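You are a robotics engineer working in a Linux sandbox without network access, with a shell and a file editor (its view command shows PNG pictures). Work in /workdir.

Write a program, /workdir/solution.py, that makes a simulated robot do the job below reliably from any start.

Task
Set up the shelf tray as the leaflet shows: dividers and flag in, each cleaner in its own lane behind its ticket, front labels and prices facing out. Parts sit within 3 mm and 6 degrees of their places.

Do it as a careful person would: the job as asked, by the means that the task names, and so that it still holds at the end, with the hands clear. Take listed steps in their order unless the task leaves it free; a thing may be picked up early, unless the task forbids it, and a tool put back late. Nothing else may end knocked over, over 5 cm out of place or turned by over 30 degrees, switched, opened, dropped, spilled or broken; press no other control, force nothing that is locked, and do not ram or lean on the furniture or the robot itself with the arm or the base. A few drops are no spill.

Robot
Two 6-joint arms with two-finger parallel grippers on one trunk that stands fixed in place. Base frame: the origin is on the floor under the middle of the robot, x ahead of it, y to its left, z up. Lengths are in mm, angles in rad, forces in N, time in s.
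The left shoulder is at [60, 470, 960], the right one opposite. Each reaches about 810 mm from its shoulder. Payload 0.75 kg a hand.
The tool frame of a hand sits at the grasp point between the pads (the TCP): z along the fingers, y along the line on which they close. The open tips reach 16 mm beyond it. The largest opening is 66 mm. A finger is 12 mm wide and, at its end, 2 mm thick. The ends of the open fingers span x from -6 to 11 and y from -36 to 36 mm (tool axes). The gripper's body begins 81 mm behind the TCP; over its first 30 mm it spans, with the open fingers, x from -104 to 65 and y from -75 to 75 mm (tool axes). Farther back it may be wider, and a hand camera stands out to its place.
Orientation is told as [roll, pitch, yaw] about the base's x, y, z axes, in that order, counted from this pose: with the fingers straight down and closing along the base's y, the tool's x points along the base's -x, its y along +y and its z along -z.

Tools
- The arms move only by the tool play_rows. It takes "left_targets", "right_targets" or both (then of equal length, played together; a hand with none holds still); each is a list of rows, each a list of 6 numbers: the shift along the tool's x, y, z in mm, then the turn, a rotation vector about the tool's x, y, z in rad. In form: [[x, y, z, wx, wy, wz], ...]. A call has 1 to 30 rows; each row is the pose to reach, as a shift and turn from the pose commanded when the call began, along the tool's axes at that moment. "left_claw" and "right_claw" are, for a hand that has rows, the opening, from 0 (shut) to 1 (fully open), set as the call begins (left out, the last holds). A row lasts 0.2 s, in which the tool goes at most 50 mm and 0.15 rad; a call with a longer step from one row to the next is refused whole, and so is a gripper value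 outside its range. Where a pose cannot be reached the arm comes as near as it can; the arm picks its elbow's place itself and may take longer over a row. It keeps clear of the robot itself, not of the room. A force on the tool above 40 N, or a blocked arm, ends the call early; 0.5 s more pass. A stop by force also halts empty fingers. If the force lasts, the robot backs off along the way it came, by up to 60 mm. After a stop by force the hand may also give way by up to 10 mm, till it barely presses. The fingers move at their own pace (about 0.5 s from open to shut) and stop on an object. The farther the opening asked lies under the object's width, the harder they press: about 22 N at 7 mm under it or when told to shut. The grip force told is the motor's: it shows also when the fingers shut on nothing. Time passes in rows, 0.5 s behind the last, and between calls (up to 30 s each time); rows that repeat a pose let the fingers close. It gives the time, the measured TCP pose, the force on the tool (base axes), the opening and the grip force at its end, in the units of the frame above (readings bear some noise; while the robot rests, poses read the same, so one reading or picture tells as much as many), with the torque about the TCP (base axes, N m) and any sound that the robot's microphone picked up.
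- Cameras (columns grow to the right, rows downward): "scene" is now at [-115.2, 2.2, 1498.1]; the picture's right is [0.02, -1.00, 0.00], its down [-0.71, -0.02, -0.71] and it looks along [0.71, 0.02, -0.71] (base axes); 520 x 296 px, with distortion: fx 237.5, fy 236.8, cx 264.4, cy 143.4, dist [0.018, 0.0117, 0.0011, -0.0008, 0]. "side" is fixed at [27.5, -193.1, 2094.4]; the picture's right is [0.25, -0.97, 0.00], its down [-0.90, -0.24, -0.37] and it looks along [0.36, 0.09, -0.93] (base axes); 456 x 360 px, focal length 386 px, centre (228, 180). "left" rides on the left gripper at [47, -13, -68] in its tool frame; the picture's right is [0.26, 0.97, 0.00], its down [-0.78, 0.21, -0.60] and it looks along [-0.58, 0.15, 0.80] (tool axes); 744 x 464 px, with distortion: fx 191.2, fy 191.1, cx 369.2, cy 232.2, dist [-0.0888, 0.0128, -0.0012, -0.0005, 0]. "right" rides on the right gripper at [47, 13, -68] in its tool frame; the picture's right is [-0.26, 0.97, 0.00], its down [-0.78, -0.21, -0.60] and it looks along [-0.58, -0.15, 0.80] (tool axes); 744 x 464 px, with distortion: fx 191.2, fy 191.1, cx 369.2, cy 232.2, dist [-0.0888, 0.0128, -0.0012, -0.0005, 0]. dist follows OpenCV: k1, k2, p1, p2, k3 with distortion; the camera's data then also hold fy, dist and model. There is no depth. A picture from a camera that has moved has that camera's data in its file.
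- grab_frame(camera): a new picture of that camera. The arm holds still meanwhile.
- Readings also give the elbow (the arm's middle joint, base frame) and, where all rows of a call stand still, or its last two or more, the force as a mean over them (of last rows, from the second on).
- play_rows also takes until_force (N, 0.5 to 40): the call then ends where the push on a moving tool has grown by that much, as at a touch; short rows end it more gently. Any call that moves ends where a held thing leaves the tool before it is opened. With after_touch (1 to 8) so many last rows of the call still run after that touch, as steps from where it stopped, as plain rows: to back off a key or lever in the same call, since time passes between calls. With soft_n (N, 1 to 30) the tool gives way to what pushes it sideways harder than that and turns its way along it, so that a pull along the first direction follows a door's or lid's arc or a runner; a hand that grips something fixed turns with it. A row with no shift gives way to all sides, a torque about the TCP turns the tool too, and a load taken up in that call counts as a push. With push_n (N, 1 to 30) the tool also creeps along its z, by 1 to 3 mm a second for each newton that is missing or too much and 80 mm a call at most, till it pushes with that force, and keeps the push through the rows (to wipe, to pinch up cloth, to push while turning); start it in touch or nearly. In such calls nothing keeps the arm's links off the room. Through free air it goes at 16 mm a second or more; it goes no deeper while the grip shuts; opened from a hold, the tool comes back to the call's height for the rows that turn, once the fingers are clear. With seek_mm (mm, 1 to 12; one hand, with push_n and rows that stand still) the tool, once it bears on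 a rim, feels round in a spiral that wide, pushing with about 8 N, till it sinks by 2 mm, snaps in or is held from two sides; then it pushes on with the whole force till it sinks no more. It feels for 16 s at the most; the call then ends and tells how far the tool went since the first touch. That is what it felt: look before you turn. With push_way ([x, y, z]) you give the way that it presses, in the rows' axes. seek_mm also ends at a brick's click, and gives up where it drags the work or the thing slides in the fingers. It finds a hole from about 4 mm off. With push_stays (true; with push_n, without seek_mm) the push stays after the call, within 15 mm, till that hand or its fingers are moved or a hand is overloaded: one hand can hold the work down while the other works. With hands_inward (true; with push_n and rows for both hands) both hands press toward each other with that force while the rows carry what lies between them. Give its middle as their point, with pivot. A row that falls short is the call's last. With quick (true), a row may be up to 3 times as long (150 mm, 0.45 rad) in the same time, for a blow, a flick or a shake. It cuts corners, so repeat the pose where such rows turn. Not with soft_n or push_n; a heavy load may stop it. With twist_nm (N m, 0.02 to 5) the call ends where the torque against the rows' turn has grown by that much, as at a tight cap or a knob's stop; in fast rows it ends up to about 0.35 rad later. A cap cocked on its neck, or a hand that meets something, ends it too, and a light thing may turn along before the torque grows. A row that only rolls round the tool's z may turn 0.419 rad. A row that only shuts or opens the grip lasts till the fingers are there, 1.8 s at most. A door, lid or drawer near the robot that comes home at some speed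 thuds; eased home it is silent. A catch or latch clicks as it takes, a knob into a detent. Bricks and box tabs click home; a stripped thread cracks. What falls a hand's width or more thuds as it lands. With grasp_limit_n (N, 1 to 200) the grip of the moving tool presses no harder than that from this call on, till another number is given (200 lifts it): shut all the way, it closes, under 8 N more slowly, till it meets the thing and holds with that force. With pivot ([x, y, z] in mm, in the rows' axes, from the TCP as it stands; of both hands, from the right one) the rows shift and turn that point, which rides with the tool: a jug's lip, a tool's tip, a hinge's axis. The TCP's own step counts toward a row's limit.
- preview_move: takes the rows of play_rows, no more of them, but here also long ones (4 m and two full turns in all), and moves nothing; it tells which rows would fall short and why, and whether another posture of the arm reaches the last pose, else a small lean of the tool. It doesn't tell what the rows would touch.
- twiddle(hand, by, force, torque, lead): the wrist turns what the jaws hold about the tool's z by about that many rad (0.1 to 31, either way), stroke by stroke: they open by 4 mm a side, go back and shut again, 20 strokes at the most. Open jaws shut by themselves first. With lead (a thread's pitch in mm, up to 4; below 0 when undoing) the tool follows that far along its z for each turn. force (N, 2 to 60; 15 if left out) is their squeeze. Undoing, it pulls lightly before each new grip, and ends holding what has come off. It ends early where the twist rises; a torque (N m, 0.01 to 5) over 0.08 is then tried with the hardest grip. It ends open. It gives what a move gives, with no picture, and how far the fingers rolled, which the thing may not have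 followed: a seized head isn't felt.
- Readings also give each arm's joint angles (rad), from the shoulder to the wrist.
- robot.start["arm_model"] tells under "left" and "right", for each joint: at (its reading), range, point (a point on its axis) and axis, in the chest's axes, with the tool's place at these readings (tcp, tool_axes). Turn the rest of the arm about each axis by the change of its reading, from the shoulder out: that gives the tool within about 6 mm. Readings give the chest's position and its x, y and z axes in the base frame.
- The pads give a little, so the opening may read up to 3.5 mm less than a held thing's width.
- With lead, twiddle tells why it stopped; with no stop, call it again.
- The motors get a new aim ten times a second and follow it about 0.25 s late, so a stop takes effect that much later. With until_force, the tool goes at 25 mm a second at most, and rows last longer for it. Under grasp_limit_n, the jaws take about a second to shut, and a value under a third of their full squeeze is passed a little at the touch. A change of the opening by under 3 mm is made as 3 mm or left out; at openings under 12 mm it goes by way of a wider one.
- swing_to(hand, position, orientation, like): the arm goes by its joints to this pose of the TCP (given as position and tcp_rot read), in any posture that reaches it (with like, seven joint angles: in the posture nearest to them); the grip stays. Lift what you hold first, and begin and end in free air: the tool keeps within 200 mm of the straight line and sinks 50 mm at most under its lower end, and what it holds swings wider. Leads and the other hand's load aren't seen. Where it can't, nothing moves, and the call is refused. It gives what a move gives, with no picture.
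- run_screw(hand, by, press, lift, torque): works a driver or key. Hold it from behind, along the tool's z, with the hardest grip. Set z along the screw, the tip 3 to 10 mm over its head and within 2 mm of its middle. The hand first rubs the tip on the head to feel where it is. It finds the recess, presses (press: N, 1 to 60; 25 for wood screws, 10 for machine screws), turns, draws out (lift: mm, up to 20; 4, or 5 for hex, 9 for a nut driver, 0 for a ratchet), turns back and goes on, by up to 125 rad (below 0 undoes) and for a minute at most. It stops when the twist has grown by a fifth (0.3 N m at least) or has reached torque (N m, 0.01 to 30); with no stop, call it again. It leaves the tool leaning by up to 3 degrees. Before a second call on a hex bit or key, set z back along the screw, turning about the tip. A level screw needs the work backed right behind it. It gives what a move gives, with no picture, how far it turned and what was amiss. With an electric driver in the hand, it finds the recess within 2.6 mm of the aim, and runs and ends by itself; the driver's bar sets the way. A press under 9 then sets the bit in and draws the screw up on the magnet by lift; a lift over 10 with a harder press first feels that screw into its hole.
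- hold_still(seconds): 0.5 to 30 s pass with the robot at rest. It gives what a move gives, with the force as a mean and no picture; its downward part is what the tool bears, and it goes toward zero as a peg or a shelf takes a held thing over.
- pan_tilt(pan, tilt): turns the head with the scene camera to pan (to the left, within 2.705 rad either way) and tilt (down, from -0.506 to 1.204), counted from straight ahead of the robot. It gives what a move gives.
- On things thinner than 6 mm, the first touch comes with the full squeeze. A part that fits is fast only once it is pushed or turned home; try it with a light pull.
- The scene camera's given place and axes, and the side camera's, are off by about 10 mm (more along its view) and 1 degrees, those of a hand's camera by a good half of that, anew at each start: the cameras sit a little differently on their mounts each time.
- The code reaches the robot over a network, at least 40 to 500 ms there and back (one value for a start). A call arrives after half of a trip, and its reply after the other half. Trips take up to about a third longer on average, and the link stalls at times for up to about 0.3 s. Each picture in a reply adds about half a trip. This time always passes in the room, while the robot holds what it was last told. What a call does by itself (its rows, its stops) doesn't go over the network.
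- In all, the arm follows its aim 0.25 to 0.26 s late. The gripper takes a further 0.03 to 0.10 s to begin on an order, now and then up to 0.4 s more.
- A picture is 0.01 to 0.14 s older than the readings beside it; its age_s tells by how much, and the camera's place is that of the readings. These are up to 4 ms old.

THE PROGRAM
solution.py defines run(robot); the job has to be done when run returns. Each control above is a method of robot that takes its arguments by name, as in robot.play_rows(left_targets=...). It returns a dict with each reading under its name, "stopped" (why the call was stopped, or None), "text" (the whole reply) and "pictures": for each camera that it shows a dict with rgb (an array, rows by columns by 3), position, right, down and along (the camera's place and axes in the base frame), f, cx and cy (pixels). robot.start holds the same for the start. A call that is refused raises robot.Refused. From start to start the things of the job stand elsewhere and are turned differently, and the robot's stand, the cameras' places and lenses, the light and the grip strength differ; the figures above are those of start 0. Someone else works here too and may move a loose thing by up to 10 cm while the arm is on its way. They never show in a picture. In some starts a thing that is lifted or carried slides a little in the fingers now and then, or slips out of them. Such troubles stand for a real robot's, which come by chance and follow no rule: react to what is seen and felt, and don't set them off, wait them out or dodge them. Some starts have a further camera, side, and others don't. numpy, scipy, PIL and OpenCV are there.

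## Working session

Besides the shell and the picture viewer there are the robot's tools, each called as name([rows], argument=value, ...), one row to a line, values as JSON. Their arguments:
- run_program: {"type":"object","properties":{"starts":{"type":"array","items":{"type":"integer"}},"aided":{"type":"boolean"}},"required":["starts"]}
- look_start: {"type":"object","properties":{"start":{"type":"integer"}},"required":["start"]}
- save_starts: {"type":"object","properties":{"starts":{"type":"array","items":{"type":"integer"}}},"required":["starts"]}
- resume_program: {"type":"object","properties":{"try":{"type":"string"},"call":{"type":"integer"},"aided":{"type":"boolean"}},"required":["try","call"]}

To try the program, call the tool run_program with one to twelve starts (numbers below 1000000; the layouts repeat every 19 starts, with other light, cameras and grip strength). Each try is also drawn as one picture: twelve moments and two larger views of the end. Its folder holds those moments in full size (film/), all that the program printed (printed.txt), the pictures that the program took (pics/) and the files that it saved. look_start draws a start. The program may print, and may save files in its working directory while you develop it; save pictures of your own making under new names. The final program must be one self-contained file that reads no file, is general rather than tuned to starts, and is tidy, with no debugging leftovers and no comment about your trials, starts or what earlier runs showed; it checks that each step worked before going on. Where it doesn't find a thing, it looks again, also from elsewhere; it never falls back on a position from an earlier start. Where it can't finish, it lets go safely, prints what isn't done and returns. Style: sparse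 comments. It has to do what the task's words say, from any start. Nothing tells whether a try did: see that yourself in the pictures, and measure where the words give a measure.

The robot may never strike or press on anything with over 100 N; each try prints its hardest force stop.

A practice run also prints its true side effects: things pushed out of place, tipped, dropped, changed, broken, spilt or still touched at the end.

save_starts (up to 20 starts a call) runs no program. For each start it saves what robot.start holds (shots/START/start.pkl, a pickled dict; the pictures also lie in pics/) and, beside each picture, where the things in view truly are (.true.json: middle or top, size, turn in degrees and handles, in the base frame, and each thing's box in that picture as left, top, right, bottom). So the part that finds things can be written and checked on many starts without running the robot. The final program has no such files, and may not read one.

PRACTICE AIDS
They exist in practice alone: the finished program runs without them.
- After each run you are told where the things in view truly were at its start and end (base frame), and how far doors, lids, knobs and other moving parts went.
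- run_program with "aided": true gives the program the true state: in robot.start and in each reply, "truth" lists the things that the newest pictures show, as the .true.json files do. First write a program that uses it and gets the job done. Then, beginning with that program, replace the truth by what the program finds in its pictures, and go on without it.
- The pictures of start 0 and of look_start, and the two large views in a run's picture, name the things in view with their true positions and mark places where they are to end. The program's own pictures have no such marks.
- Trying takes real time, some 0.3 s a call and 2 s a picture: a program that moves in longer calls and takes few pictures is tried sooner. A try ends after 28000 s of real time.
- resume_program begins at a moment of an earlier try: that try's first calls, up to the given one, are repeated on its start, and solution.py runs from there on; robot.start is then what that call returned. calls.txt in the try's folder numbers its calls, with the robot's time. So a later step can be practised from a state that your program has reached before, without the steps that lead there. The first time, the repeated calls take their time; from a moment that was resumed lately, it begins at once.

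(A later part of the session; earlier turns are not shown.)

```bash
cd /workdir && cat src/g_*.py src/h_*.py
```

```text
# ---------------------------------------------------------------- arms

OPEN, PINCH, WANDER, SEATED = 66., np.array([3.5, 0, 8]), spread(.8, .25), spread((.3, .3, .1), .4)
DROOP, DRAG = rad([0, 1.21, .95, 2.3, .77, 0]), rad([0, .7, .44, .7, .34, 0])
FINGERS, HAND = {s: Shape(finger_pieces(s)) for s in (-1, 1)}, Shape(hand_pieces())
FINGER_SKIN, HAND_SKIN = {s: shape.skin(9) for s, shape in FINGERS.items()}, HAND.skin(18)
BALLS = np.array([(0, 0, -5, 38), (0, 35, -45, 35), (0, -35, -45, 35), (0, 50, -93, 42), (0, -50, -93, 42),
                  (45, 0, -85, 35), (-70, 0, -108, 48), (0, 0, -150, 45)], float)


class Stuck(Exception):
    pass


def reading(reply, side):
    roll, pitch, yaw = reply[side + '_tcp_rot']
    return frame(reply[side + '_position'], turn(2, yaw) @ turn(1, pitch) @ turn(0, roll) @ DOWN)


def finger_skin(gap):
    return np.vstack([P + (0, s * gap / 2, 0) for s, P in FINGER_SKIN.items()])


def strides(T):
    """Length of each step of a path of poses, with a turn counted at 300 mm a radian."""
    D = np.diff(T, axis=-3)
    return np.maximum(norm(D[..., :3, 3]), 212 * np.sqrt((D[..., :3, :3] ** 2).sum((-1, -2))))


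class Arm(Node):
    """The true tool frame: the motors' reading with offsets of the joints and the tool, and a wander that fades."""

    def __init__(self, belief, robot, side):
        super().__init__(belief, None, np.zeros(18), np.r_[rad([1.3, 1.1, 1.1, 2.5, 1.6, 3]), spread((2, 2, 2.5), .3), WANDER])
        self.robot, self.side, self.held, self.calibrated, self.memo = robot, side, None, False, (None, None, None)
        self.note(robot.start)
        self.aim, self.bias = self.q, np.zeros(6)
        self.mount = inv(reading(robot.start, side)) @ told_pose(robot.start['pictures'][side])
        self.camera = Node(belief, self, self.mount, spread((4.6, 3.1, 5.8), .45))

    def note(self, reply):
        self.bow, self.gap = -1 if reply[self.side + '_joint angles'][5] < 0 else 1, reply[self.side + '_finger_gap']
        self.q, self.reply = joints(self.side, reading(reply, self.side), self.bow), reply

    def rest(self):
        """Commands the pose that is read now, so that later rows start from a known one."""
        self.aim = self.q
        position, orientation, like = ([float(x) for x in self.reply[self.side + key]]
                                       for key in ('_position', '_tcp_rot', '_joint angles'))
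        with contextlib.suppress(self.robot.Refused):
            self.note(self.robot.swing_to(hand=self.side, position=position, orientation=orientation, like=like))

    def offset(self):
        return step(self.state[6:12] + self.state[12:])

    def tool(self, q):
        return chain(self.side, q + self.state[:6])[-1] @ self.offset()

    def angles(self, T, bow=None):
        return joints(self.side, T @ inv(self.offset()), self.bow if bow is None else bow) - self.state[:6]

    def pose(self):
        if self.memo[0] is not self.state or self.memo[1] is not self.q:
            self.memo = self.state, self.q, self.tool(self.q)
        return self.memo[2]

    def jacobian(self):
        J, own = np.zeros((6, len(self.belief.P))), adjoint(self.pose())
        screws = [adjoint(T)[:, 3 + axis] for T, axis in zip(chain(self.side, self.q + self.state[:6]), AXES)]
        J[:, self.part] = np.hstack([np.transpose(screws), own, own])
        return J

    def nudge(self, x):
        self.state = self.state + x

    def fade(self, travel):
        keep, i = np.exp(-travel / 300), np.arange(self.part.stop - 6, self.part.stop)
        P = self.belief.P
        P[i] *= keep
        P[:, i] *= keep
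        P[i, i] += (1 - keep ** 2) * WANDER ** 2
        self.state = self.state * np.r_[np.ones(12), np.full(6, keep)]

    def balls(self, q):
        """Centres and radii of balls that cover the arm and what it holds."""
        frames, own = chain(self.side, q + self.state[:6]), BALLS
        if self.held:
            own = np.vstack([own, np.c_[put(self.held.state, self.held.balls[:, :3]), self.held.balls[:, 3]]])
        links = [put(frames[k], np.outer(np.linspace(.2, 1, 5), LINKS[k])) for k in (2, 1)]
        return np.concatenate([put(frames[-1], own[:, :3])] + links, -2), np.r_[own[:, 3], np.full(10, 45.)]

    def fingers(self, parent, T):
        return [Body(None, 'finger', shape, parent, T @ frame((0, s * self.gap / 2, 0))) for s, shape in FINGERS.items()]

    def send(self, aims, **options):
        start = inv(chain(self.side, self.aim)[-1])
        options[self.side + '_targets'] = [unstep(start @ T).tolist() for T in chain(self.side, aims)[-1]]
        reply = self.robot.play_rows(**options)
        self.note(reply)
        whole = not reply['stopped'] and not any('out of reach' in key for key in reply)
        self.aim = aims[-1]
        if not whole:
            self.rest()
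        return whole

    def grip(self, opening):
        self.send(np.tile(self.aim, (3, 1)), **{self.side + '_claw': float(opening) / OPEN})

    def lag(self, Q):
        """Middle and half width of the band in which weight and friction let each joint trail its aim."""
        frames, masses = chain(self.side, Q), {2: .8, 3: .6, 6: 1.45 if self.held and self.held.kind == 'bottle' else 1}
        load = np.transpose([sum(m * (np.cross(UP, frames[k][:, :3, 3] - T[:, :3, 3]) * T[:, :3, axis]).sum(1)
                                 for k, m in masses.items() if k > j) for j, (T, axis) in enumerate(zip(frames, AXES))]) / 1000
        return self.bias - DROOP * load, rad(.14) + DRAG * np.abs(load)

    def follow(self, Q, speed, touching=False, **options):
        """Follows closely spaced joint angles, leading each joint by its lag."""
        Q, aims = np.vstack([self.q, Q]), [self.aim]
        middle, half = self.lag(Q)
        side = np.clip((self.aim - self.q - middle[0]) / half[0], -1, 1)
        for k in range(1, len(Q)):
            side = np.clip(side + 25 * (Q[k] - Q[k - 1]) / half[k], -1, 1)
            aims.append(Q[k] + middle[k] + side * half[k])
        run = np.r_[0, np.cumsum(strides(chain(self.side, np.array(aims))[-1]) + 1e-6)]
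        calls = int(run[-1] / speed / 24) + 1
        n = int(run[-1] / speed / calls) + 3
        pace = np.cumsum(np.minimum(np.minimum(np.arange(1, n + 1), np.arange(n, 0, -1)), 3))
        whole = True
        for call in range(calls):
            at = (call + np.r_[pace / pace[-1], 1]) * run[-1] / calls
            whole = whole and self.send(np.transpose([np.interp(at, run, a) for a in np.transpose(aims)]), **options)
        self.fade(strides(self.tool(Q)).sum() + 4)
        if whole and not touching:
            self.bias = self.bias + .15 * (np.abs(side) > .99) * np.clip(Q[-1] - self.q, -.01, .01)
        return whole

    def line(self, start, end, n):
        d = unstep(inv(start) @ end)
        return self.angles(np.array([start @ step(d * t) for t in np.arange(1, n + 1) / n]))

    def glide(self, T, speed=8, touching=False):
        """Moves the tool straight to T, or as far as the joints allow."""
        Q = self.line(self.pose(), T, int(strides(np.array([self.pose(), T]))[0] / 3) + 6)
        fine = np.cumprod((slack(Q) > -.08) & (np.abs(np.diff(np.vstack([self.q, Q]), axis=0)).max(1) < .3)).astype(bool)
        return bool(fine.any()) and self.follow(Q[fine], speed, touching) and fine.all()


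# ---------------------------------------------------------------- routes

class Room:
    """Distance to the nearest thing, up to 60 mm, on a grid. Each thing counts as solid down to the table."""
    CELL, LOW, SIZE = 4., np.array([100., -840, TABLE_Z]), np.array([170, 420, 100])

    def __init__(self, bodies):
        height = np.zeros(self.SIZE[:2], np.float32)
        hulls = [(put(body.pose(), P) - self.LOW) / self.CELL for body in bodies for P in body.shape.hulls]
        for P in sorted(hulls, key=lambda P: P[:, 2].max()):
            outline = cv2.convexHull(np.rint(P[:, 1::-1] * 16).astype(np.int32))
            cv2.fillConvexPoly(height, outline, float(P[:, 2].max()), cv2.LINE_8, 4)
        flat = np.array([np.minimum(cv2.distanceTransform((height < level - .3).astype(np.uint8), cv2.DIST_L2, 3), 15) ** 2
                         for level in range(self.SIZE[2])], np.uint8).reshape(self.SIZE[2], -1)
        self.squares = flat.copy()
        for k in range(1, 15):
            np.minimum(self.squares[k:], np.minimum(flat[:-k], 255 - k * k) + np.uint8(k * k), out=self.squares[k:])

    def gaps(self, P):
        i = np.clip(((P - self.LOW) / self.CELL + .5).astype(np.int32), 0, self.SIZE - 1)
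        return self.squares[i[..., 2], i[..., 0] * self.SIZE[1] + i[..., 1]]

    def clearance(self, arm, Q, points, others=()):
        """How far an arm in the postures Q, with the given points on its tool, is from things and from some balls."""
        centres, radii = arm.balls(Q)
        gap = np.minimum(np.sqrt(self.gaps(put(arm.tool(Q), points)).min(-1), dtype=float) * self.CELL,
                         np.sqrt(self.gaps(centres[..., -10:-5, :]).min(-1), dtype=float) * self.CELL - 30)
        for there, size in others:
            apart_ = norm(centres[..., None, :] - there) - radii[:, None] - size
            gap = np.minimum(gap, apart_.min((-1, -2)) - 10)
        return gap


def level(arm, Q):
    """Postures with the same wrist points in which the held thing is upright."""
    T = arm.tool(Q)
    up = T[..., :3, :3] @ arm.held.state[:3, 2]
    axis, cos = np.cross(up, UP), up[..., 2]
    K = np.cross(np.eye(3), axis[..., None, :])
    R = (np.eye(3) + K + K @ K / (1.001 + cos[..., None, None])) @ T[..., :3, :3]
    levelled = arm.angles(frame(T[..., :3, 3] + (R[..., 2] - T[..., :3, 2]) * LINKS[5, 2], R)) - Q
    t = np.linspace(0, 1, Q.shape[-2])[:, None]
    return Q + levelled - (1 - t) * levelled[..., :1, :] - t * levelled[..., -1:, :]


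def route(arm, goal, bow, room, points, others):
    """Joint angles along a cheap way to a tool pose, with a leg up, aside and up at either end. None if there is none."""
    def price(Q):
        fine = (slack(Q, .2 if bow == arm.bow else 0).min(-1) > -.06) & (np.abs(np.diff(Q, axis=-2)).max((-1, -2)) < .5)
        Q = np.nan_to_num(Q)
        gap, length = room.clearance(arm, Q, points, others), strides(arm.tool(Q))
        cost = (length * (1 + (np.maximum(32 - gap[..., 1:], 0) / 7) ** 2)).sum(-1)
        return np.where(fine & (gap.min(-1) > least), cost, np.inf)

    def legs(T, bow, at_random):
        back = -unit(unit((T[:3, 3] - SHOULDER[arm.side]) * (1, 1, 0)) + (1, 0, 0))
        moves = [(up * UP, away * back, more * UP) for up, away, more in [
            (0, 0, 0), (25, 0, 0), (60, 0, 0), (110, 0, 0), (180, 0, 0), (0, 70, 0), (0, 140, 0), (25, 70, 0), (60, 70, 0),
            (110, 70, 0), (110, 140, 0), (180, 140, 0), (0, 70, 70), (12, 100, 130), (25, 140, 70), (60, 140, 110)]]
        if at_random:
            moves = [(120 * up ** 3 * UP, 200 * away * turn(2, 4 * (way - .5)) @ back, 200 * more * UP)
                     for up, away, way, more in RNG.random((90, 4))]
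        Q = arm.angles(shifted(T, np.clip(np.arange(25)[:, None] / 8 - np.arange(3), 0, 1) @ np.array(moves)), bow)
        cost = price(Q)
        keep = np.flatnonzero(np.isfinite(cost))[:16]
        return Q[keep], cost[keep]

    def across(a, b, n):
        Q = a[:, None] + np.linspace(0, 1, n)[:, None] * (b - a)[:, None]
        return level(arm, Q) if arm.held else Q

    ends = np.array([arm.q, arm.angles(goal, bow)])
    if slack(ends[1]) < -.06:
        return None
    least = min(9, room.clearance(arm, ends, points, others).min() - 2.5)
    for attempt in range(5):
        (A, out), (B, home) = legs(arm.pose(), arm.bow, attempt), legs(goal, bow, attempt)
        i, j = (k.ravel() for k in np.indices((len(A), len(B))))
        bound = out[i] + home[j] + strides(arm.tool(np.stack([A[i, -1], B[j, -1]], 1)))[:, 0]
        best, way = np.inf, None
        for batch in np.array_split(np.argsort(bound), len(bound) // 16 + 1):
            if not len(batch) or bound[batch[0]] > best:
                break
            middles = across(A[i[batch], -1], B[j[batch], -1], 40)
            cost = price(middles) + out[i[batch]] + home[j[batch]]
            k = cost.argmin()
            if cost[k] < best:
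                best, way = cost[k], np.vstack([A[i[batch[k]], 1:], middles[k], B[j[batch[k]], ::-1]])
        if way is not None:
            return way
    return None


# ---------------------------------------------------------------- what is known of the room

class Part(Body):
    """A thing that goes into the tray, with the ways to hold it."""

    def __init__(self, belief, kind, name, pieces, points, azimuths, tilts, liked, width, opening, depth):
        super().__init__(belief, name, Shape(pieces))
        self.kind, self.width, self.opening, self.depth, self.skin = kind, width, opening, depth, self.shape.skin(12)
        self.facing = np.zeros(180)
        rows = [(p, a, t, r) for p in points for a in azimuths for t in tilts for r in (0, 180) if t or not r]
        T = np.array([frame(p, attitude(*rad([a, t, r]))) @ frame(-PINCH) for p, a, t, r in rows])
        cost = np.array([((t - liked) / 25) ** 2 + r / 180 * (.4 if kind == 'bottle' else 2) + norm(np.subtract(p, points[0])) / 25
                         for p, a, t, r in rows])
        fits = [self.shape.distance(put(G, finger_skin(width + 3)), 9).min() > -1
                and self.shape.distance(put(G, HAND_SKIN), 9).min() > 5 for G in T]
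        bows = (1, -1) if kind == 'flag' else (1,)
        self.grasps, self.bows = np.concatenate([T[fits]] * len(bows)), np.repeat(bows, sum(fits))
        self.costs = np.tile(cost[fits], len(bows)) + 2 * (self.bows < 0)
        size = self.shape.high - self.shape.low
        long = size.argmax()
        radius = norm(np.delete(size, long)) / 2
        self.balls = np.c_[self.shape.middle + np.outer(np.linspace(-.4, .4, 5) * size[long], np.eye(3)[long]), np.full(5, radius)]
        self.foot = box(*zip(self.shape.low[:2], self.shape.high[:2]), (0,), None)[0] * (.15 if kind == 'flag' else 1)

    def away(self, grasps):
        """Where the open hand waits before it takes hold, relative to the grasp."""
        if self.kind == 'flag':
            return -70 * unit(grasps[..., :3, 2] * (1, 1, 0)) + 10 * UP
        return np.broadcast_to(48 * UP, grasps.shape[:-2] + (3,))


def divider(belief):
    return Part(belief, 'divider', 'divider', divider_pieces(), [(0, 0, 48), (-25, 0, 48)], (0, 180), (0, 15, 25, 35, 45, 55),
                30, 3, 28, BACK_Z - FLOOR_Z)


def ticket(belief):
    return Part(belief, 'ticket', 'ticket', ticket_pieces(WHITE), [(0, y, 36) for y in (0, -8, 8, -16, 16)], (90, -90),
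                range(0, 55, 6), 15, 3, 22, FRONT_Z - FLOOR_Z)


def flag(belief):
    return Part(belief, 'flag', 'flag', flag_pieces(), [(0, 0, z) for z in (125, 105, 145, 85)], (0, 90, -90),
                range(40, 91, 5), 65, 9, 40, SOCKET_Z - FLOOR_Z)


def bottle(belief, name):
    low, _, radius, _, y = CLEANERS[name]['cap']
    return Part(belief, 'bottle', name, bottle_pieces(CLEANERS[name]), [(0, y, low + 8.5)], range(0, 360, 15),
                (0, 20, 35, 48, 60), 15, 2 * radius - 1, 52, 68)


class World:
    def __init__(self, robot):
        self.robot, self.belief = robot, Belief()
        belief = self.belief
        self.left, self.right = self.arms = [Arm(belief, robot, side) for side in ('left', 'right')]
        self.head = Node(belief, None, np.eye(4), np.zeros(6))
        self.eye = Node(belief, self.head, np.eye(4), spread((9, 9, 15), 1.1))
        self.lenses = itertools.cycle([Node(belief, None, np.eye(4), np.zeros(6)) for _ in range(8)])
        self.tray, self.holder, self.carton = (Body(belief, name, Shape(pieces)) for name, pieces in (
            ('tray', tray_pieces()), ('holder', holder_pieces()), ('carton', carton_pieces())))
        self.dividers, self.tickets = [divider(belief) for _ in SLOTS], [ticket(belief) for _ in LANES]
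        self.flag, self.bottles = flag(belief), [bottle(belief, name) for name in CLEANERS for _ in range(2)]
        seats = DIVIDER_SEATS + TICKET_SEATS + [(0, 0)]
        for part, (x, y) in zip(self.dividers + self.tickets + [self.flag], seats):
            part.reset(self.holder, frame((x, y, 8)), SEATED)
        self.known, self.barred, self.rooms, self.undone = [], [], [], {}

    def other(self, arm):
        return self.right if arm is self.left else self.left

    def group(self, body):
        return [body] + [part for part in self.dividers + self.tickets + [self.flag] + self.bottles if part.parent is body]

    def bar(self, T, x, y, height):
        """Keeps the arms out of a box."""
        body = Body(None, 'barred', Shape([box(x, y, (0, height), UNSEEN)]), None, T)
        self.barred.append(body)
        return body

    def room(self, without=None):
        bodies = [body for body in self.known + self.barred if body is not without and body.parent not in self.arms]
        corners = np.array([put(body.pose(), [body.shape.low, body.shape.high]) for body in bodies])
        for listed, then, room in self.rooms:
            if listed == bodies and np.abs(then - corners).max() < 3:
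                return room
        self.rooms = [(bodies, corners, Room(bodies))] + self.rooms[:1]
        return self.rooms[0][2]

    def shoot(self, arm=None):
        """A picture whose camera pose stays in the filter for the next few pictures."""
        name = arm.side if arm else 'scene'
        picture = self.robot.grab_frame(camera=name)['pictures'][name]
        if arm:
            arm.q = joints(arm.side, told_pose(picture) @ inv(arm.mount), arm.bow)
        else:
            self.head.state = told_pose(picture)
        lens = next(self.lenses)
        lens.reset(arm.camera if arm else self.eye, np.eye(4))
        lens.pass_to(None)
        shot = Shot(picture, lens, self.known)
        shot.raw = picture['rgb']
        for each in self.arms:
            shot.hands += each.fingers(lens, inv(each.camera.state)) if each is arm else each.fingers(None, each.pose()) + [
                Body(None, 'hand', HAND, None, each.pose())]
        return shot

    def calibrate(self, arm, shots):
        """Finds the hand camera's mount from the open fingers, which stay put and dark in all pictures."""
        picture = self.robot.start['pictures'][arm.side]
        shot = Shot({**picture, 'rgb': np.max([picture['rgb']] + [shot.raw for shot in shots], 0)}, arm.camera, [])
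        shot.hands = arm.fingers(arm, np.eye(4))
        quality = fit(shot, arm, shot.hands, .55)
        for shot in shots:
            shot.hands[:2] = arm.fingers(shot.camera, inv(arm.camera.state))
        return quality is not None and quality >= .55

    def slip(self, body):
        """Spread and axes of a sudden move that a body may have made."""
        if body.parent in self.arms:
            x, _, z = body.parent.pose()[2, :3]
            return spread((4, .5, 9), (1.5, 8, 1.5)), inv(body.state) @ frame(PINCH, turn(1, np.arctan2(x, z)))
        return spread((4, 4, 1), (1, 1, 8)) if isinstance(body, Part) else spread((6, 6, 0), (0, 0, 2)), np.eye(4)

    def match(self, shot, body):
        """Fits a body with its load. True if it is found near where it is believed, None if it is out of sight."""
        quality = fit(shot, body, [part for part in self.group(body) if part in self.known], body.need, self.slip(body))
        return None if quality is None else quality >= body.need

    def put_at(self, body, parent, T, shot, mm, deg):
        """Believes that body stands upright near T, as seen in shot."""
        body.reset(shot.camera, inv(shot.camera.pose()) @ T, spread((mm, mm, 20), (3, 3, deg)), frame(body.shape.middle))
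        body.pass_to(parent)
        body.pin(body.state, spread((1e3, 1e3, .3), (.1, .1, 1e3)))

    def clues(self, body, shot, middle):
        if body in self.bottles:
            return by_colour(*probes(body, [body], np.array([-.1, 0, 1]), 4), 16)
        if body is self.carton:
            groups = [(np.array([(-89.7, y, z) for y in np.linspace(-170, 170, 18) for z in (8, 28)]), CARD, TABLE, 1)]
        else:
            groups = by_colour(*probes(body, self.group(body), shot.camera.pose()[:3, 3] - middle, 5))
        low, high = body.shape.low - 18, body.shape.high + 18
        around = [(low[0], y, 0) for y in np.linspace(low[1], high[1], 14)]
        around += [(x, y, 0) for x in np.linspace(low[0], 0, 4) for y in (low[1], high[1])]
        return groups + [(np.array(around), TABLE, CARD if body is self.carton else GREY, .5)]

    def hunt(self, shots, body, parent, middle, reach, count=6):
        """Searches the pictures for a body and keeps the pose that its outlines bear out best."""
        is_bottle = body in self.bottles
        yaws = rad(np.arange(0, 360, 15) if is_bottle else np.arange(-24, 25, 3))
        found = search(shots, self.clues(body, shots[0], middle), middle, reach, yaws, 3 if is_bottle else 5, count)
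        poses = [T @ upright(0, 0, 0, half) for _, T in found if self.vacant(body, T)
                 for half in ((0, np.pi) if is_bottle and body.name == 'floor cleaner' else (0,))]
        group, before = self.group(body), (self.belief.save(), self.belief.P.copy(), body.parent)
        new = [part for part in group if part not in self.known]
        self.known += new
        best, kept = 0, before
        for T in poses:
            self.put_at(body, parent, T, shots[0], *((5, 12) if is_bottle else (12, 4)))
            if max([fit(shot, body, group, body.need) or 0 for shot in shots]) >= body.need:
                score = sum(q - body.need + .12 for q in (fit(shot, body, group, 2) for shot in shots) if q is not None)
                if score > best:
                    best, kept = score, (self.belief.save(), self.belief.P.copy(), parent)
            self.belief.load(before[0])
            self.belief.P = before[1].copy()
            if best > .3 * len(shots):
                break
        self.belief.load(kept[0])
        self.belief.P, body.parent = kept[1:]
        if not best:
            self.known[:] = [part for part in self.known if part not in new]
        elif is_bottle:
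            body.facing[:] = 0
            for shot in shots:
                self.face(shot, body)
        return best > 0

    def vacant(self, body, T):
        others = [part for part in self.known if part is not body and (part in self.bottles) == (body in self.bottles)
                  and part.parent is not body]
        return all(norm(T[:2, 3] - part.pose()[:2, 3]) > (35 if body in self.bottles else 100) for part in others)

    def sure(self, part):
        """Whether the print has shown which way a bottle faces."""
        rivals = np.abs(wrap(rad(2. * (np.arange(180) - part.facing.argmax())))) > .4
        return part.facing.max() - part.facing[rivals].max() > 3

    def face(self, shot, part):
        """Turns the believed pose of a bottle to agree with its print. True once that is beyond doubt."""
        evidence = read_label(shot, part)
        if evidence.any():
            part.facing = .85 * part.facing + maximum_filter1d(evidence, 7, mode='wrap') + .1 * evidence
        if not self.sure(part):
            return False
        k = (part.facing.argmax() + 90) % 180 - 90
        if abs(k) > 6:
            part.facing, evidence = np.roll(part.facing, -k), np.roll(evidence, -k)
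            part.loosen(spread(0, (0, 0, 10)) if part.name == 'bleach' else spread((1, 3, 0), (0, 0, 1)))
            part.state = part.state @ upright(0, 0, 0, rad(2. * k))
        near = np.arange(-8, 9)
        k = near[evidence[near].argmax()]
        if part.name == 'bleach' and abs(k) < 8 and evidence[k] > max(3, .7 * evidence.max()):
            before = part.state
            part.pin(before @ upright(0, 0, 0, rad(2. * k)), spread(1e3, (1e3, 1e3, 1.5 + 8 / evidence[k])))
            part.facing = np.roll(part.facing, -round(heading(inv(before) @ part.state) / rad(2)))
        return True
```

```bash
cd /workdir && cat src/i_*.py; sed -n 1,200p src/j_*.py
```

```text
# ---------------------------------------------------------------- planning

HOME = {'left': frame((225, 520, 1210), attitude(rad(10), rad(25))), 'right': frame((225, -520, 1210), attitude(rad(-10), rad(25)))}
HOP = 5.


class Place:
    def __init__(self, anchor, T, cost=0.):
        self.anchor, self.T, self.cost = anchor, T, cost

    def pose(self, height=0.):
        return shifted(self.anchor.pose() @ self.T, height * UP)


class Planner(World):
    def rise(self, part, anchor):
        """How far above its place a part is clear of what stands round it."""
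        return 48 if anchor is self.carton else part.depth + (10 if part.kind == 'bottle' else 24)

    def effort(self, arm, part, places, grasps, bows):
        """Cost of holding a part at each place by each grasp, and the wrist's roll there."""
        poses = np.array([place.pose() for place in places])
        T = poses[:, None] @ grasps
        rises = np.array([self.rise(part, place.anchor) for place in places])[:, None, None] * UP
        Q = [arm.angles(shifted(T, d), bows) for d in (0, rises, part.away(grasps) @ np.swapaxes(poses[:, :3, :3], 1, 2))]
        free = np.min([slack(q) for q in Q], 0)
        free[np.abs(Q[1] - Q[0]).max(-1) > 1.2] = -1
        cost, points = np.full(free.shape, np.inf), np.vstack([HAND_SKIN, finger_skin(part.opening)])
        for row, q, left in zip(cost, Q[0], free):
            gap = self.room(part).clearance(arm, q[left > 0], points)
            row[left > 0] = np.where(gap > 3, (np.maximum(.35 - left[left > 0], 0) / .17) ** 2 + (np.maximum(20 - gap, 0) / 7) ** 2, np.inf)
        return cost, Q[0][..., 5]

    def stands(self, part):
        """Free places where a part can wait for another grasp."""
        others = [body for body in self.known if body is not part]
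        if part.kind != 'bottle':
            spots = {'divider': [(0, y) for y in SLOTS], 'ticket': [(POCKET_X, y) for y in LANES], 'flag': []}[part.kind]
            places = [Place(self.tray, upright(x, y, FLOOR_Z)) for x, y in spots]
            return [place for place in places if all(norm(place.pose()[:3, 3] - body.pose()[:3, 3]) > 20
                                                     for body in others if body is not self.tray)]
        spots = [(self.tray, x, y, FLOOR_Z) for x in (-31, -12) for y in LANES]
        spots += [(self.carton, x, y, 4) for x in (-35, 0) for y in (110, 55, 0, -55, -110)]
        found, skin = [], part.skin[part.skin[:, 2] > 9]
        for anchor, x, y, z in spots:
            places = [Place(anchor, upright(x, y, z, yaw)) for yaw in rad(np.arange(0, 360, 30))]
            P = put(np.array([place.pose(8) for place in places]), skin).reshape(-1, 3)
            gaps = np.min([body.shape.distance(put(inv(body.pose()), P), 14) for body in others], 0).reshape(12, -1).min(1)
            for place, gap in zip(places, gaps):
                place.cost = ((14 - gap) / 6) ** 2
            found.append([place for place, gap in zip(places, gaps) if gap > 4.5])
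        boxed = sorted(found[8:], key=lambda places: -sum(4 - place.cost for place in places))
        return sum(found[:8] + boxed[:2], [])

    def hops(self, part, start, end):
        """Cost of each move from the start places to the end places by each grasp."""
        swing = np.abs(start[1][:, None] - end[1]) * (part.grasps[:, 2, 2] > -.99)
        return np.where(swing < 2.9, start[0][:, None] + end[0] + part.costs + HOP, np.inf)

    def plan(self, part, goal):
        """The arm, the grasp and the place of the next move, and the cost that remains from each place."""
        here = [self.effort(arm, part, [Place(part.parent, part.state)], part.grasps, part.bows) for arm in self.arms]
        for places in ([goal], None):
            places = places or [goal] + self.stands(part)
            there = [self.effort(arm, part, places, part.grasps, part.bows) for arm in self.arms]
            between = np.min([self.hops(part, each, each).min(-1) for each in there], 0)
            left, own = np.r_[0, np.full(len(places) - 1, np.inf)], np.array([place.cost for place in places])
            for _ in range(3):
                left[1:] = ((between + left).min(1) + own)[1:]
            total = np.array([self.hops(part, a, b)[0] for a, b in zip(here, there)]) + left[:, None]
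            if total.min() < 2.4 * HOP:
                break
        if not np.isfinite(total.min()):
            raise Stuck('no grasp reaches both the part and its place')
        a, p, g = np.unravel_index(total.argmin(), total.shape)
        return self.arms[a], g, places[p], dict(zip(places, left))

    def choose(self, arm, part, place, left):
        """The best place for a part as it really sits in the hand."""
        grasp = inv(part.state)[None]
        if self.effort(arm, part, [place], grasp, arm.bow)[0].min() < 14:
            return place
        places = list(left) + (self.stands(part) if len(left) == 1 else [])
        costs = self.effort(arm, part, places, grasp, arm.bow)[0][:, 0] + [min(left.get(each, 20), 40) for each in places]
        return places[costs.argmin()] if np.isfinite(costs.min()) else place

    def viewpoint(self, arm, targets, hidden, others, distance, tilt, used=(), azimuth=None):
        """A free tool pose from which the hand camera sees many of the target points; None if there is none."""
        a, t, r, d = (x.ravel() for x in np.meshgrid(np.arange(-120, 121, 15), (5, 20, 35, 50, 65, 80), (0, 180),
                                                      distance * np.array([.8, 1, 1.25, 1.6, 2.1])))
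        R, middle = attitude(rad(a), rad(t), rad(r)), targets.mean(0)
        sight = R @ unit(np.array([-.17, 0, 1]))
        eyes = middle - d[:, None] * sight
        T = frame(eyes - R @ arm.camera.state[:3, 3], R)
        Q = arm.angles(T, 1)
        i = np.flatnonzero(slack(Q) > .1)
        gap = self.room().clearance(arm, Q[i], np.vstack([HAND_SKIN, finger_skin(OPEN)]), others)
        i, gap = i[gap > 22], gap[gap > 22]
        if not len(i):
            return None
        rays = unit(eyes[i, None] - targets)
        clear = self.room(hidden).gaps(targets[:, None] + rays[:, :, None] * np.arange(10, 130, 4.)[:, None]).min(-1) > 0
        for centres, radii in others[:1]:
            to = centres - targets[:, None]
            along = np.clip(np.einsum('ntk,tbk->ntb', rays, to), 0, d[i, None, None])
            clear &= (norm(to - along[..., None] * rays[:, :, None]) > .6 * radii).all(-1)
        score = (4 * clear.mean(1) - 2 * np.abs(np.log(d[i] / distance)) - ((t[i] - tilt) / 35) ** 2 - r[i] / 150
                 - np.maximum(40 - gap, 0) / 30 - .12 * norm(Q[i] - arm.q) - (a[i] / 130) ** 2)
        if azimuth is not None:
            score -= ((a[i] - azimuth) / 30) ** 2
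        for pose in used:
            score -= 3 * np.exp(-(norm(T[i, :3, 3] - pose[:3, 3]) / 90) ** 2)
        return T[i[score.argmax()]]


# ---------------------------------------------------------------- the job

class Job(Planner):
    def go(self, arm, T, opening=None, bow=1):
        """Takes the tool to T round all that is known; the other arm makes way if need be."""
        other = self.other(arm)
        points = [HAND_SKIN, finger_skin(opening or arm.gap)] + ([put(arm.held.state, arm.held.skin)] if arm.held else [])
        for attempt in range(3):
            Q = route(arm, T, arm.bow if arm.held else bow, self.room(), np.vstack(points), [other.balls(other.q)])
            if Q is not None:
                if arm.follow(Q, 22 if arm.held else 36, **({arm.side + '_claw': opening / OPEN} if opening else {})):
                    return True
            elif attempt or other.held or T is HOME[arm.side] or not self.go(other, HOME[other.side]):
                break
        return False

    def see(self, arm, *bodies):
        shot = self.shoot(arm)
        return shot, [self.match(shot, body) for body in bodies]

    def view(self, arm, targets, hidden, distance, tilt, used, azimuth=None, others=()):
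        """Takes a hand camera to a good place to look from, other than those used already."""
        other = self.other(arm)
        for _ in range(3):
            T = self.viewpoint(arm, targets, hidden, list(others) + [other.balls(other.q)], distance, tilt, used, azimuth)
            if T is None:
                break
            used.append(T)
            if self.go(arm, T, OPEN):
                return True
        return False

    # ---- finding things

    def overview(self, anchors):
        """Finds the tray, the holder or the carton with the head camera, turning the head if one is missing."""
        for pan, tilt in ((0, .8), (.3, .75), (-.3, .75), (0, 1.), (0, .6)):
            self.robot.pan_tilt(pan=pan, tilt=tilt)
            shot = self.shoot()
            for body in [body for body in (self.tray, self.holder, self.carton) if body not in anchors and body in self.known]:
                self.match(shot, body)
            for body in list(anchors):
                areas = [np.array([430, y, TABLE_Z]) for y in {self.tray: (50, -330, 450), self.holder: (450, 50, -330),
                                                                self.carton: (-330, 50, 450)}[body]]
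                if any(self.hunt([shot], body, None, middle, (210, 300)) for middle in areas):
                    anchors.remove(body)
            if not anchors:
                return
        raise Stuck('the ' + anchors[0].name + ' is not to be seen')

    def tour(self, arm, stops):
        """Pictures from some (point, half sizes, distance, tilt, azimuth); the first time they also give the mount."""
        shots, used = [], []
        for middle, size, distance, tilt, azimuth in stops:
            if self.view(arm, middle + np.array(list(itertools.product(*[(-s, s) for s in size]))), None, distance, tilt, used, azimuth):
                shots.append(self.shoot(arm))
        arm.calibrated = arm.calibrated or self.calibrate(arm, shots)
        for shot in shots:
            for body in (self.tray, self.holder if arm is self.left else self.carton):
                self.match(shot, body)
        return shots

    def survey(self):
        unknown = self.bar(frame((0, 0, TABLE_Z)), (250, 800), (-800, 800), 200)
        for arm in self.arms:
            arm.rest()
            if not self.go(arm, HOME[arm.side], OPEN):
                raise Stuck('an arm cannot leave its starting place')
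        self.overview([self.tray, self.holder, self.carton])
        self.barred.remove(unknown)
        load = self.bar(self.carton.pose(), (-90, 90), (-175, 175), 195)
        self.keep_out()
        tray, holder, carton = (put(body.pose(), p) for body, p in (
            (self.tray, (0, 0, 45)), (self.holder, (-70, -80, 85)), (self.carton, (0, 0, 110))))
        for turn_ in (0, 25, -25):
            shots = self.tour(self.left, [(holder, (30, 60, 5), 250, 30, -15 + turn_), (tray, (50, 90, 5), 260, 35, -40 + turn_),
                                          (holder, (30, 60, 5), 200, 55, turn_)])
            if self.left.calibrated and self.name_tickets(shots):
                break
        else:
            raise Stuck('the tickets cannot be told apart')
        self.go(self.left, HOME['left'])
        for turn_ in (0, 20, -20):
            shots = self.tour(self.right, [(tray, (50, 90, 5), 260, 35, 40 + turn_)] + [
                (carton, (40, 110, 5), 270, tilt, azimuth + turn_) for tilt, azimuth in ((15, 45), (12, 0), (15, -45), (45, 5))])
            for part in self.bottles[::2] + self.bottles[1::2]:
                if part not in self.known:
                    self.hunt(shots[1:], part, self.carton, put(self.carton.pose(), (0, 0, 4)), (110, 200), 5)
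            if self.right.calibrated and all(part in self.known for part in self.bottles):
                self.barred.remove(load)
                self.keep_out()
                return
        raise Stuck('not all cleaners are to be seen')

    def keep_out(self):
        """Bars the space behind the holder, the tray and the carton, where the leaflet and the shelf are."""
        self.barred = [body for body in self.barred if body.shape.low[0] < 0]
        self.bar(self.holder.pose(), (44, 300), (-300, 220), 320)
        self.bar(self.carton.pose(), (94, 300), (-330, -30), 300)
        self.bar(self.tray.pose(), (100, 215), (-400, 400), 40)
        self.bar(self.tray.pose(), (215, 500), (-900, 900), 500)

    def name_tickets(self, shots):
        """Tells the tickets by their colours and puts them in the order of the lanes."""
        rim = np.array([(-2, y, z) for y in (-28.7, 28.7) for z in range(22, 48, 4)] + [(x, y, z) for y in range(-24, 25, 6) for x, z in ((-2, 48), (-2, 18.5), (0, 50))], float)
        costs = []
        for part in self.tickets:
            P, tones = put(part.pose(), rim), []
            for shot in shots:
                uv = shot.pixel(P)
                seen = shot.inside(uv) & (shot.cast(P)[1] == shot.bodies.index(part))
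                tones += list(tone(shot.read(uv[None])[0])[seen])
            if len(tones) < 15:
                return False
            costs.append(np.mean(np.minimum(unlike(np.array(tones)[:, None], tone(np.float32(list(TICKETS.values())))), 4), 0))
        orders = sorted(itertools.permutations(range(4)), key=lambda order: sum(costs[k][n] for n, k in enumerate(order)))
        self.tickets = [self.tickets[k] for k in orders[0]]
        for part, (name, colour) in zip(self.tickets, TICKETS.items()):
            part.name, part.shape = name + ' ticket', Shape(ticket_pieces(colour))
        return True

    def find(self, part):
        """Looks for a part from several sides, and for what it stands in, until its pose is confirmed."""
        anchor, used, shots = part.parent, [], []
        arm = min(self.arms, key=lambda arm: norm(part.pose()[:2, 3] - SHOULDER[arm.side][:2]))
        for attempt in range(5):
            targets = put(part.pose(), part.skin[::len(part.skin) // 20])
            if not self.view(arm, targets, part, 230 + 25 * attempt, (40, 20, 55)[attempt % 3], used):
                arm = self.other(arm)
                continue
            shot, (based, found) = self.see(arm, anchor, part)
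            if not based and not found:
                for each in self.arms:
                    self.go(each, HOME[each.side])
                self.overview([anchor])
                shots = []
                continue
            shots = [shot] + shots[:3]
            if not found and part.kind == 'bottle' and len(shots) > 1:
                found = self.hunt(shots, part, anchor, part.pose()[:3, 3], (125, 125))
            if found and (part.kind != 'bottle' or self.face(shot, part) or attempt > 0):
                return
        raise Stuck('it is not to be seen')

    # ---- handling

    def post(self, arm, part, place, grasp, bow, used):
        """Takes the free hand to where it can watch a part being set down."""
        rise = self.rise(part, place.anchor)
        poses = [place.pose(0), place.pose(rise)] + ([] if arm.held else [part.pose(), shifted(part.pose(), rise * UP)])
        others = [arm.balls(q) for q in arm.angles(np.array(poses) @ grasp, bow) if np.isfinite(q).all()]
        others += [(put(T, part.balls[:, :3]), part.balls[:, 3]) for T in poses]
        low = part.skin[part.skin[:, 2] < 110]
        targets = put(place.pose(12 if part.kind == 'bottle' else part.depth + 4), low[::len(low) // 24])
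        return self.view(self.other(arm), targets, part, 215 if part.kind == 'bottle' else 185, 45, used, None, others)

    def pick(self, arm, part, grasp, bow):
        """Takes hold of a part and lifts it clear. False if it is not where it was believed or is not caught."""
        def tool(share):
            return part.pose() @ shifted(grasp, share * part.away(grasp))

        def miss():
            return (inv(tool(0)) @ arm.pose() @ np.r_[PINCH, 1])[:3] - PINCH

        anchor = part.parent
        if not self.go(arm, tool(1), part.opening, bow):
            return False
        part.loosen(spread((.7, .7, 0), (0, 0, 1)) if part.kind == 'bottle' else SEATED)
        if not self.see(arm, anchor, part)[1][1]:
            return False
        for share in (.75, .3, .08):
            arm.glide(tool(share), 12)
        self.see(arm, anchor, part)
        for _ in range(4):
            arm.glide(tool(0))
            if (np.abs(miss()) < (1.5, .7, 1.5)).all():
                break
        if norm(miss()) < 5:
            arm.grip(0)
        if abs(arm.gap - part.width) > (1.6 if part.width < 4 else 5):
            arm.grip(part.opening)
            arm.glide(tool(1), 12)
            return False
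        pads, twist = frame(put(grasp, PINCH), np.c_[np.cross(grasp[:3, 1], UP), grasp[:3, 1], UP]), part.kind == 'bottle'
        part.pass_to(arm)
        part.loosen(spread((.7, 5, .7), (4, 1, 1.2 if twist else 4)), pads)
        part.pin(inv(grasp), spread((1e3, .35, 1e3), (.7, 1e3, 1e3 if twist else .7)), pads)
        arm.held = part
        arm.fade(150)
        start = arm.pose()
        for height in (8, self.rise(part, anchor)):
            arm.glide(shifted(start, height * UP), 9, touching=True)
        anchor.loosen(spread((1.5, 1.5, 0), (0, 0, .6)) * (1 if anchor is self.holder else .3))
        return True

    def holds(self, arm):
        return arm.gap > .45 * arm.held.width
```

```bash
cd /workdir && sed -n 200,400p src/j_*.py; cat dev/trace.py; cat dev/ed.py
```

```text
    def inspect(self, arm, part, anchor):
        """Measures a held part and its destination with both hand cameras. True if both were seen."""
        part.loosen(spread((.4, .1, .4), (.15, .5, .15)), inv(part.state) @ frame(PINCH))
        return self.compare(arm, part, anchor).all()

    def compare(self, arm, part, anchor):
        """Whether either hand camera finds the anchor and the part; a slip that one of them sees is checked again."""
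        seen = np.zeros(2, bool)
        for _ in range(2):
            jumps = part.jumps + anchor.jumps
            for camera in (self.other(arm), arm):
                shot, found = self.see(camera, anchor, part)
                seen |= np.array(found, bool)
                if part.kind == 'bottle' and found[1]:
                    self.face(shot, part)
            if part.jumps + anchor.jumps == jumps:
                break
        return seen

    def lower(self, arm, part, place):
        """Sets a hovering part into its place. False, with the part hovering again, if it does not go home."""
        def down(height, speed=8, touching=False, aside=0.):
            return arm.glide(place.pose(height) @ frame((aside, 0, 0)) @ inv(part.state), speed, touching)

        def miss():
            return put(inv(place.pose()) @ part.pose(), part.foot) - part.foot

        def steer(height, within):
            for k in range(4):
                down(height - .4 * k, aside=short)
                if (np.abs(miss()[:, :2] - (short, 0)) < within).all():
                    break

        bottle_, rise = part.kind == 'bottle', self.rise(part, place.anchor)
        mouth, short = 0 if bottle_ else part.depth, -3.5 * (part.kind == 'divider') * np.cos(heading(place.T))
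        if bottle_:
            steer(rise - 3, 2.5)
            down(rise / 2, 12)
        for attempt in range(3):
            steer(mouth + 9, 2)
            if not self.inspect(arm, part, place.anchor) or not self.holds(arm):
                break
            steer(mouth + 4.5, (2, .8) if short else .9)
            if not bottle_:
                down(mouth - 3, 4, True, short)
                down(mouth - 8, 4, True, short)
                if miss()[:, 2].min() > mouth - 3:
                    continue
            if short:
                down(mouth - 9, 4, True, -.15 * short)
                down(8, 4, True, -.15 * short)
            for press in (2, 7):
                down(-press, 5, True)
                seen = self.inspect(arm, part, place.anchor)
                if not seen or miss()[:, 2].min() < 2:
                    break
            lateral, heights = norm(miss()[:, :2]).max(), miss()[:, 2]
            if seen and heights.min() < 2.5 and heights.max() < 7 and lateral < (1.6 + .5 * attempt if bottle_ else 3):
                return True
            down(mouth + 7, 6, True)
        down(rise, 10, True)
        return False

    def release(self, arm, part, place):
        grasp = inv(part.state)
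        arm.grip(part.opening)
        arm.held = None
        arm.fade(150)
        part.pass_to(place.anchor)
        place.anchor.loosen(spread((.4, .4, 0), (0, 0, .15)))
        part.loosen(spread((.7, .7, 20), (20, 20, 1.2)))
        part.pin(upright(*part.state[:2, 3], place.T[2, 3], heading(part.state)),
                 spread((1e3, 1e3, .2), (.15, .15, 1e3)) if part.kind == 'bottle' else spread((1e3, 1e3, 1.5), (1.2, 1.2, 1e3)))
        start = arm.pose()
        for share in (.3, 1):
            arm.glide(shifted(start, share * place.pose()[:3, :3] @ part.away(grasp)), 10, True)
        if not self.compare(arm, part, place.anchor)[1]:
            self.find(part)
        if part.kind != 'bottle' and self.sits(part, place):
            part.pin(place.T, SEATED)

    def carry(self, arm, part, place, left, used, origin):
        """Takes a held part to a place and sets it down there, or else back at its origin."""
        for attempt in range(8):
            arrived = self.go(arm, place.pose(self.rise(part, place.anchor)) @ inv(part.state))
            if not self.holds(arm):
                arm.held = None
                raise Stuck('it slipped out of the hand')
            seen = self.inspect(arm, part, place.anchor)
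            best = self.choose(arm, part, place, left) if attempt < 4 else origin
            if arrived and seen and best is place and self.lower(arm, part, place):
                return self.release(arm, part, place)
            if not seen and attempt % 2:
                self.go(self.other(arm), HOME[self.other(arm).side])
                self.overview([place.anchor])
            place = best
            self.post(arm, part, place, inv(part.state), arm.bow, used)
        raise Stuck('it does not go into its place')

    def let_go(self, arm):
        """Lowers what a hand still holds onto whatever lies below it, and opens the hand."""
        part, others = arm.held, [body for body in self.known if body is not arm.held]
        P = put(part.pose(), part.skin)
        for drop in np.arange(0, P[:, 2].min() - TABLE_Z + 2, 2):
            if min(body.shape.distance(put(inv(body.pose()), P - drop * UP), 5).min() for body in others) < 0:
                break
        start = arm.pose()
        arm.glide(shifted(start, -drop * UP), 5, True)
        arm.grip(part.opening)
        arm.held = None
        part.pass_to(None)
        arm.glide(shifted(arm.pose(), 50 * UP), 8, True)

    def sits(self, part, place, within=2.):
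        error = np.abs(unstep(inv(place.pose()) @ part.pose()))
        return part.parent is place.anchor and norm(error[:3]) < within and norm(error[3:]) < rad(3.5)

    def bring(self, part, goal):
        if part.kind == 'bottle' and not self.sure(part):
            self.find(part)
        for _ in range(9):
            arm, k, place, left = self.plan(part, goal)
            used, origin = [], Place(part.parent, part.state)
            self.post(arm, part, place, part.grasps[k], part.bows[k], used)
            if self.pick(arm, part, part.grasps[k], part.bows[k]):
                self.carry(arm, part, place, left, used, origin)
                if self.sits(part, goal):
                    return
            else:
                part.costs[k] += 2
                self.find(part)
        raise Stuck('it does not stay in its place')

    def steps(self):
        """Each part with its place, in the leaflet's order; within a step, the far places first."""
        for part, y in zip(self.dividers[::-1], SLOTS[::-1]):
            yield part, Place(self.tray, upright(0, y, FLOOR_Z))
        for part, y in zip(self.tickets[::-1], LANES[::-1]):
            yield part, Place(self.tray, upright(POCKET_X, y, FLOOR_Z))
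        yield self.flag, Place(self.tray, upright(SOCKET_X, 0, FLOOR_Z))
        waiting = list(self.bottles)
        for row in (0, 1):
            for (name, kind), y in zip(CLEANERS.items(), LANES):
                part = min((part for part in waiting if part.name == name), key=lambda part: part.pose()[0, 3])
                waiting.remove(part)
                yield part, Place(self.tray, upright(kind['places'][row], y, FLOOR_Z))

    def attempt(self, part, goal):
        try:
            self.bring(part, goal)
        except Stuck as why:
            self.undone[part] = why
            for arm in self.arms:
                if arm.held:
                    self.let_go(arm)

    def review(self, goals):
        """Looks at the tray from both sides. Returns the parts that are not seen in their places."""
        seen = set()
        for arm, side in ((self.left, 1), (self.right, -1)):
            used = []
            for y, tilt in ((90, 50), (0, 35)):
                targets = put(self.tray.pose(), list(itertools.product((-85, 0), (side * y - 60, side * y + 60), (60, 120))))
                if self.view(arm, targets, None, 230, tilt, used):
                    shot, _ = self.see(arm, self.tray)
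                    seen |= {part for part in goals if self.match(shot, part)}
            self.go(arm, HOME[arm.side])
        return [part for part, goal in goals.items() if not self.sits(part, goal, 2.6) or part not in seen]

    def work(self):
        self.survey()
        goals = {}
        for part, goal in self.steps():
            goals[part] = goal
            self.attempt(part, goal)
        self.review(goals)


def run(robot):
    job = Job(robot)
    try:
        job.work()
        undone = [f'{part.name} ({why})' for part, why in job.undone.items()]
    except Stuck as why:
        undone = [f'everything ({why})']
    for arm in job.arms:
        job.go(arm, HOME[arm.side])
    print('Not done: ' + '; '.join(undone) if undone else 'The tray is set up.')


# ================================================================ development trace
import pickle as _pk, time as _time, traceback as _tb
np.set_printoptions(precision=1, suppress=True, linewidth=200)
_F = open('trace.txt', 'w')
_L = open('log.pkl', 'wb')
class _S: n = 0; calls = 0; pics = 0; truth = None; t = 0; job = None; log = []; snaps = []; force = 0
def say(*a): print(f'[{_S.calls} p{_S.pics} {_S.t:.0f}s]', *a, file=_F, flush=True)
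class Spy:
    def __init__(s, robot): s.r, s.start, s.Refused = robot, robot.start, robot.Refused; _S.truth = robot.start.get('truth')
    def __getattr__(s, name):
        def call(**a):
            rep = getattr(s.r, name)(**a); _S.calls += 1; _S.t = rep.get('time_s', _S.t)
            if rep.get('truth'): _S.truth = rep['truth']
            _S.last = rep; _S.n += 1
            _pk.dump(('log', (name, a, {k: {c: {x: y for x, y in p.items() if x != 'rgb'} for c, p in v.items()} if k == 'pictures' else v for k, v in rep.items() if k != 'text'})), _L); _L.flush()
            odd = {k: v for k, v in rep.items() if k in ('heard',) or 'reach' in k or k == 'stopped' and v}
            if odd: say('   !!', odd)
            return rep
        return call
def _d(T): z = T[:3, 2]; return f'{T[:3,3].round()} az{np.degrees(np.arctan2(z[1],z[0])):.0f} t{np.degrees(np.arccos(np.clip(-z[2],-1,1))):.0f}{"u" if T[2,0]<1e-6 else "T"}'
def _off(A, B): d = unstep(inv(A) @ B); return np.r_[d[:3], np.degrees(d[3:])].round(1)
def _true(b):
    key = dict(tray='tray', divider='divider', flag='flag').get(b.name, b.name.split()[0])
    c = [t for t in _S.truth or [] if key in t['name']]
    if not c or b.name in ('holder', 'carton'): return ''
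    m = put(b.pose(), b.shape.middle); t = min(c, key=lambda t: norm(t['centre'] - m))
    return f"true-bel {np.r_[t['centre'][:2] - put(b.pose(), b.shape.middle * (0, 0, 1))[:2], t['foot_top_z'][0] - b.pose()[2, 3], np.degrees(wrap(rad(t['yaw'] + 90) - heading(b.pose())))]}"
def _sd(b, o): s = np.sqrt(np.abs(np.diag(b.doubt(o)))); return np.r_[s[:3], np.degrees(s[3:])]
def _snap(j):
    N = j.belief.nodes; ix = lambda n: None if n is None else N.index(n)
    return dict(states=j.belief.save(), P=j.belief.P.astype(np.float32), parents=[ix(n.parent) for n in N], known=[ix(n) for n in j.known], tickets=[ix(n) for n in j.tickets],
                names=[getattr(n, 'name', None) for n in N], arms=[dict(q=a.q, gap=a.gap, bow=a.bow, aim=a.aim, held=ix(a.held), bias=a.bias) for a in j.arms],
                facing=[b.facing.copy() for b in j.bottles], call=_S.calls)
def _wrap(cls, name, after=None, before=None):
    f = getattr(cls, name)
    def g(s, *a, **k):
        if before: before(s, *a, **k)
        r = f(s, *a, **k)
        if after: after(s, r, *a, **k)
        return r
    setattr(cls, name, g)
def _shot(s, r, arm=None):
    r.n, r.who = _S.pics, arm.side[0].upper() if arm else 'S'; _S.pics += 1
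    _pk.dump(('snap', {**_snap(s), 'lens': s.belief.nodes.index(r.camera), 'who': r.who, 'log': _S.n - 1}), _L)
_wrap(World, 'shoot', _shot)
_fit = fit
def fit(shot, node, bodies, need, jump=None):
    was, n = inv(shot.camera.pose()) @ node.pose(), node.jumps; q = _fit(shot, node, bodies, need, jump)
    if not getattr(_S, 'quiet', 0):
        say(f"    fit {getattr(shot,'who','')}{getattr(shot,'n','')} {getattr(node,'name','mount')} q={q if q is None else round(q,2)}", 'FAIL' if q is not None and q < need else 'JUMP' if node.jumps > n else '', _off(was, inv(shot.camera.pose()) @ node.pose()) if q and q >= need else '')
    return q
def _hb(s, *a, **k): _S.quiet = 1
def _ha(s, r, shots, body, *a, **k): _S.quiet = 0; say('  hunt', body.name, r, body.pose()[:3, 3], round(np.degrees(heading(body.pose()))), _true(body))
_wrap(World, 'hunt', _ha, _hb)
_wrap(World, 'face', lambda s, r, shot, p: getattr(_S, 'quiet', 0) or say('    face', p.name, r, p.facing.argmax(), p.facing.max().round(1), _true(p)))
_wrap(Job, 'go', lambda s, r, arm, T, *a, **k: say('  go', arm.side, _d(T), 'ok' if r else 'NOGO', _off(T, arm.pose()), 'bow', arm.bow))
_wrap(Job, 'view', lambda s, r, arm, *a, **k: r or say('  NOVIEW'))
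_wrap(Job, 'plan', lambda s, r, part, goal: say('PLAN', part.name, r[0].side, _d(part.pose() @ part.grasps[r[1]]), '>', _d(r[2].pose() @ part.grasps[r[1]]), 'goal' if r[2] is goal else f'stand {r[2].anchor.name} {r[2].T[:2,3]}', _true(part), '| tray', _true(s.tray)))
_wrap(Job, 'pick', lambda s, r, arm, part, *a: say(' pick', r, 'gap', arm.gap))
_wrap(Arm, 'grip', lambda s, r, o: say('   grip', s.side, o, '->', s.gap))
def _ins(s, r, arm, part, anchor):
    p = _S.place; say('   inspect', r, 'vs place', _off(p.pose(), part.pose()), 'sd', _sd(part, anchor), 'gap', arm.gap, _true(part), '| tray', _true(s.tray))
_wrap(Job, 'inspect', _ins)
_wrap(Job, 'carry', None, lambda s, arm, part, place, *a: setattr(_S, 'place', place))
_wrap(Job, 'lower', lambda s, r, *a: say(' lower', r), lambda s, arm, part, place: setattr(_S, 'place', place))
_wrap(Job, 'release', lambda s, r, arm, part, place: say(' RELEASED', part.name, _off(place.pose(), part.pose()), _true(part), '| tray', _true(s.tray)))
_wrap(Job, 'review', lambda s, r, goals: say('REVIEW', [(p.name, _off(goals[p].pose(), p.pose())) for p in r]), lambda s, goals: say('REVIEWING'))
_wrap(Job, 'let_go', None, lambda s, arm: say(' LETGO'))
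_wrap(Job, 'find', None, lambda s, part: say(' FIND', part.name))
_wrap(Job, 'overview', None, lambda s, a: say(' OVERVIEW', [b.name for b in a]))
_wrap(Job, 'name_tickets', lambda s, r, shots: say('  tickets', r, [t.state[:2, 3].round() for t in s.tickets]))
def _gl(s, r, T, speed=8, touching=False):
    rep = _S.last
    say('     glide', s.side[0], '' if r else 'SHORT', T[:3, 3], 'miss', s.pose()[:3, 3] - T[:3, 3], _off(T, s.pose())[3:], 'F', np.array(rep.get(s.side + '_wrist_force', [0.])), 'T' * touching)
_wrap(Arm, 'glide', _gl)
_init = Job.__init__
def _new(s, robot): _init(s, robot); _S.job = s
Job.__init__ = _new
_run = run
def run(robot):
    t0 = _time.process_time(); _pk.dump(('start', robot.start), _L)
    try:
        _run(Spy(robot))
    except Exception:
        say(_tb.format_exc()); print(_tb.format_exc()[-600:])
    finally:
        j = _S.job
        say('END cpu', round(_time.process_time() - t0), [(a.side, np.degrees(a.state[:6]), a.state[6:9], (inv(a.mount) @ a.camera.state)[:3, 3], np.degrees(a.bias)) for a in j.arms])
        if _S.truth: say('TRUTH', _S.truth)
        _L.close()
def sub(path, a, b, n=1):
    s=open(path).read(); assert s.count(a)>=1, (path,a); assert n!=1 or s.count(a)==1,(path,a,s.count(a)); open(path,'w').write(s.replace(a,b))
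def between(path, a, b, new):
    s=open(path).read(); i=s.index(a); j=s.index(b,i) if b else len(s); open(path,'w').write(s[:i]+new+s[j:])
import glob
a,b,c,d,e,f,g,h,i,j=sorted(glob.glob('/workdir/src/[a-j]_*.py'))[:10]
t='/workdir/dev/trace.py'
```

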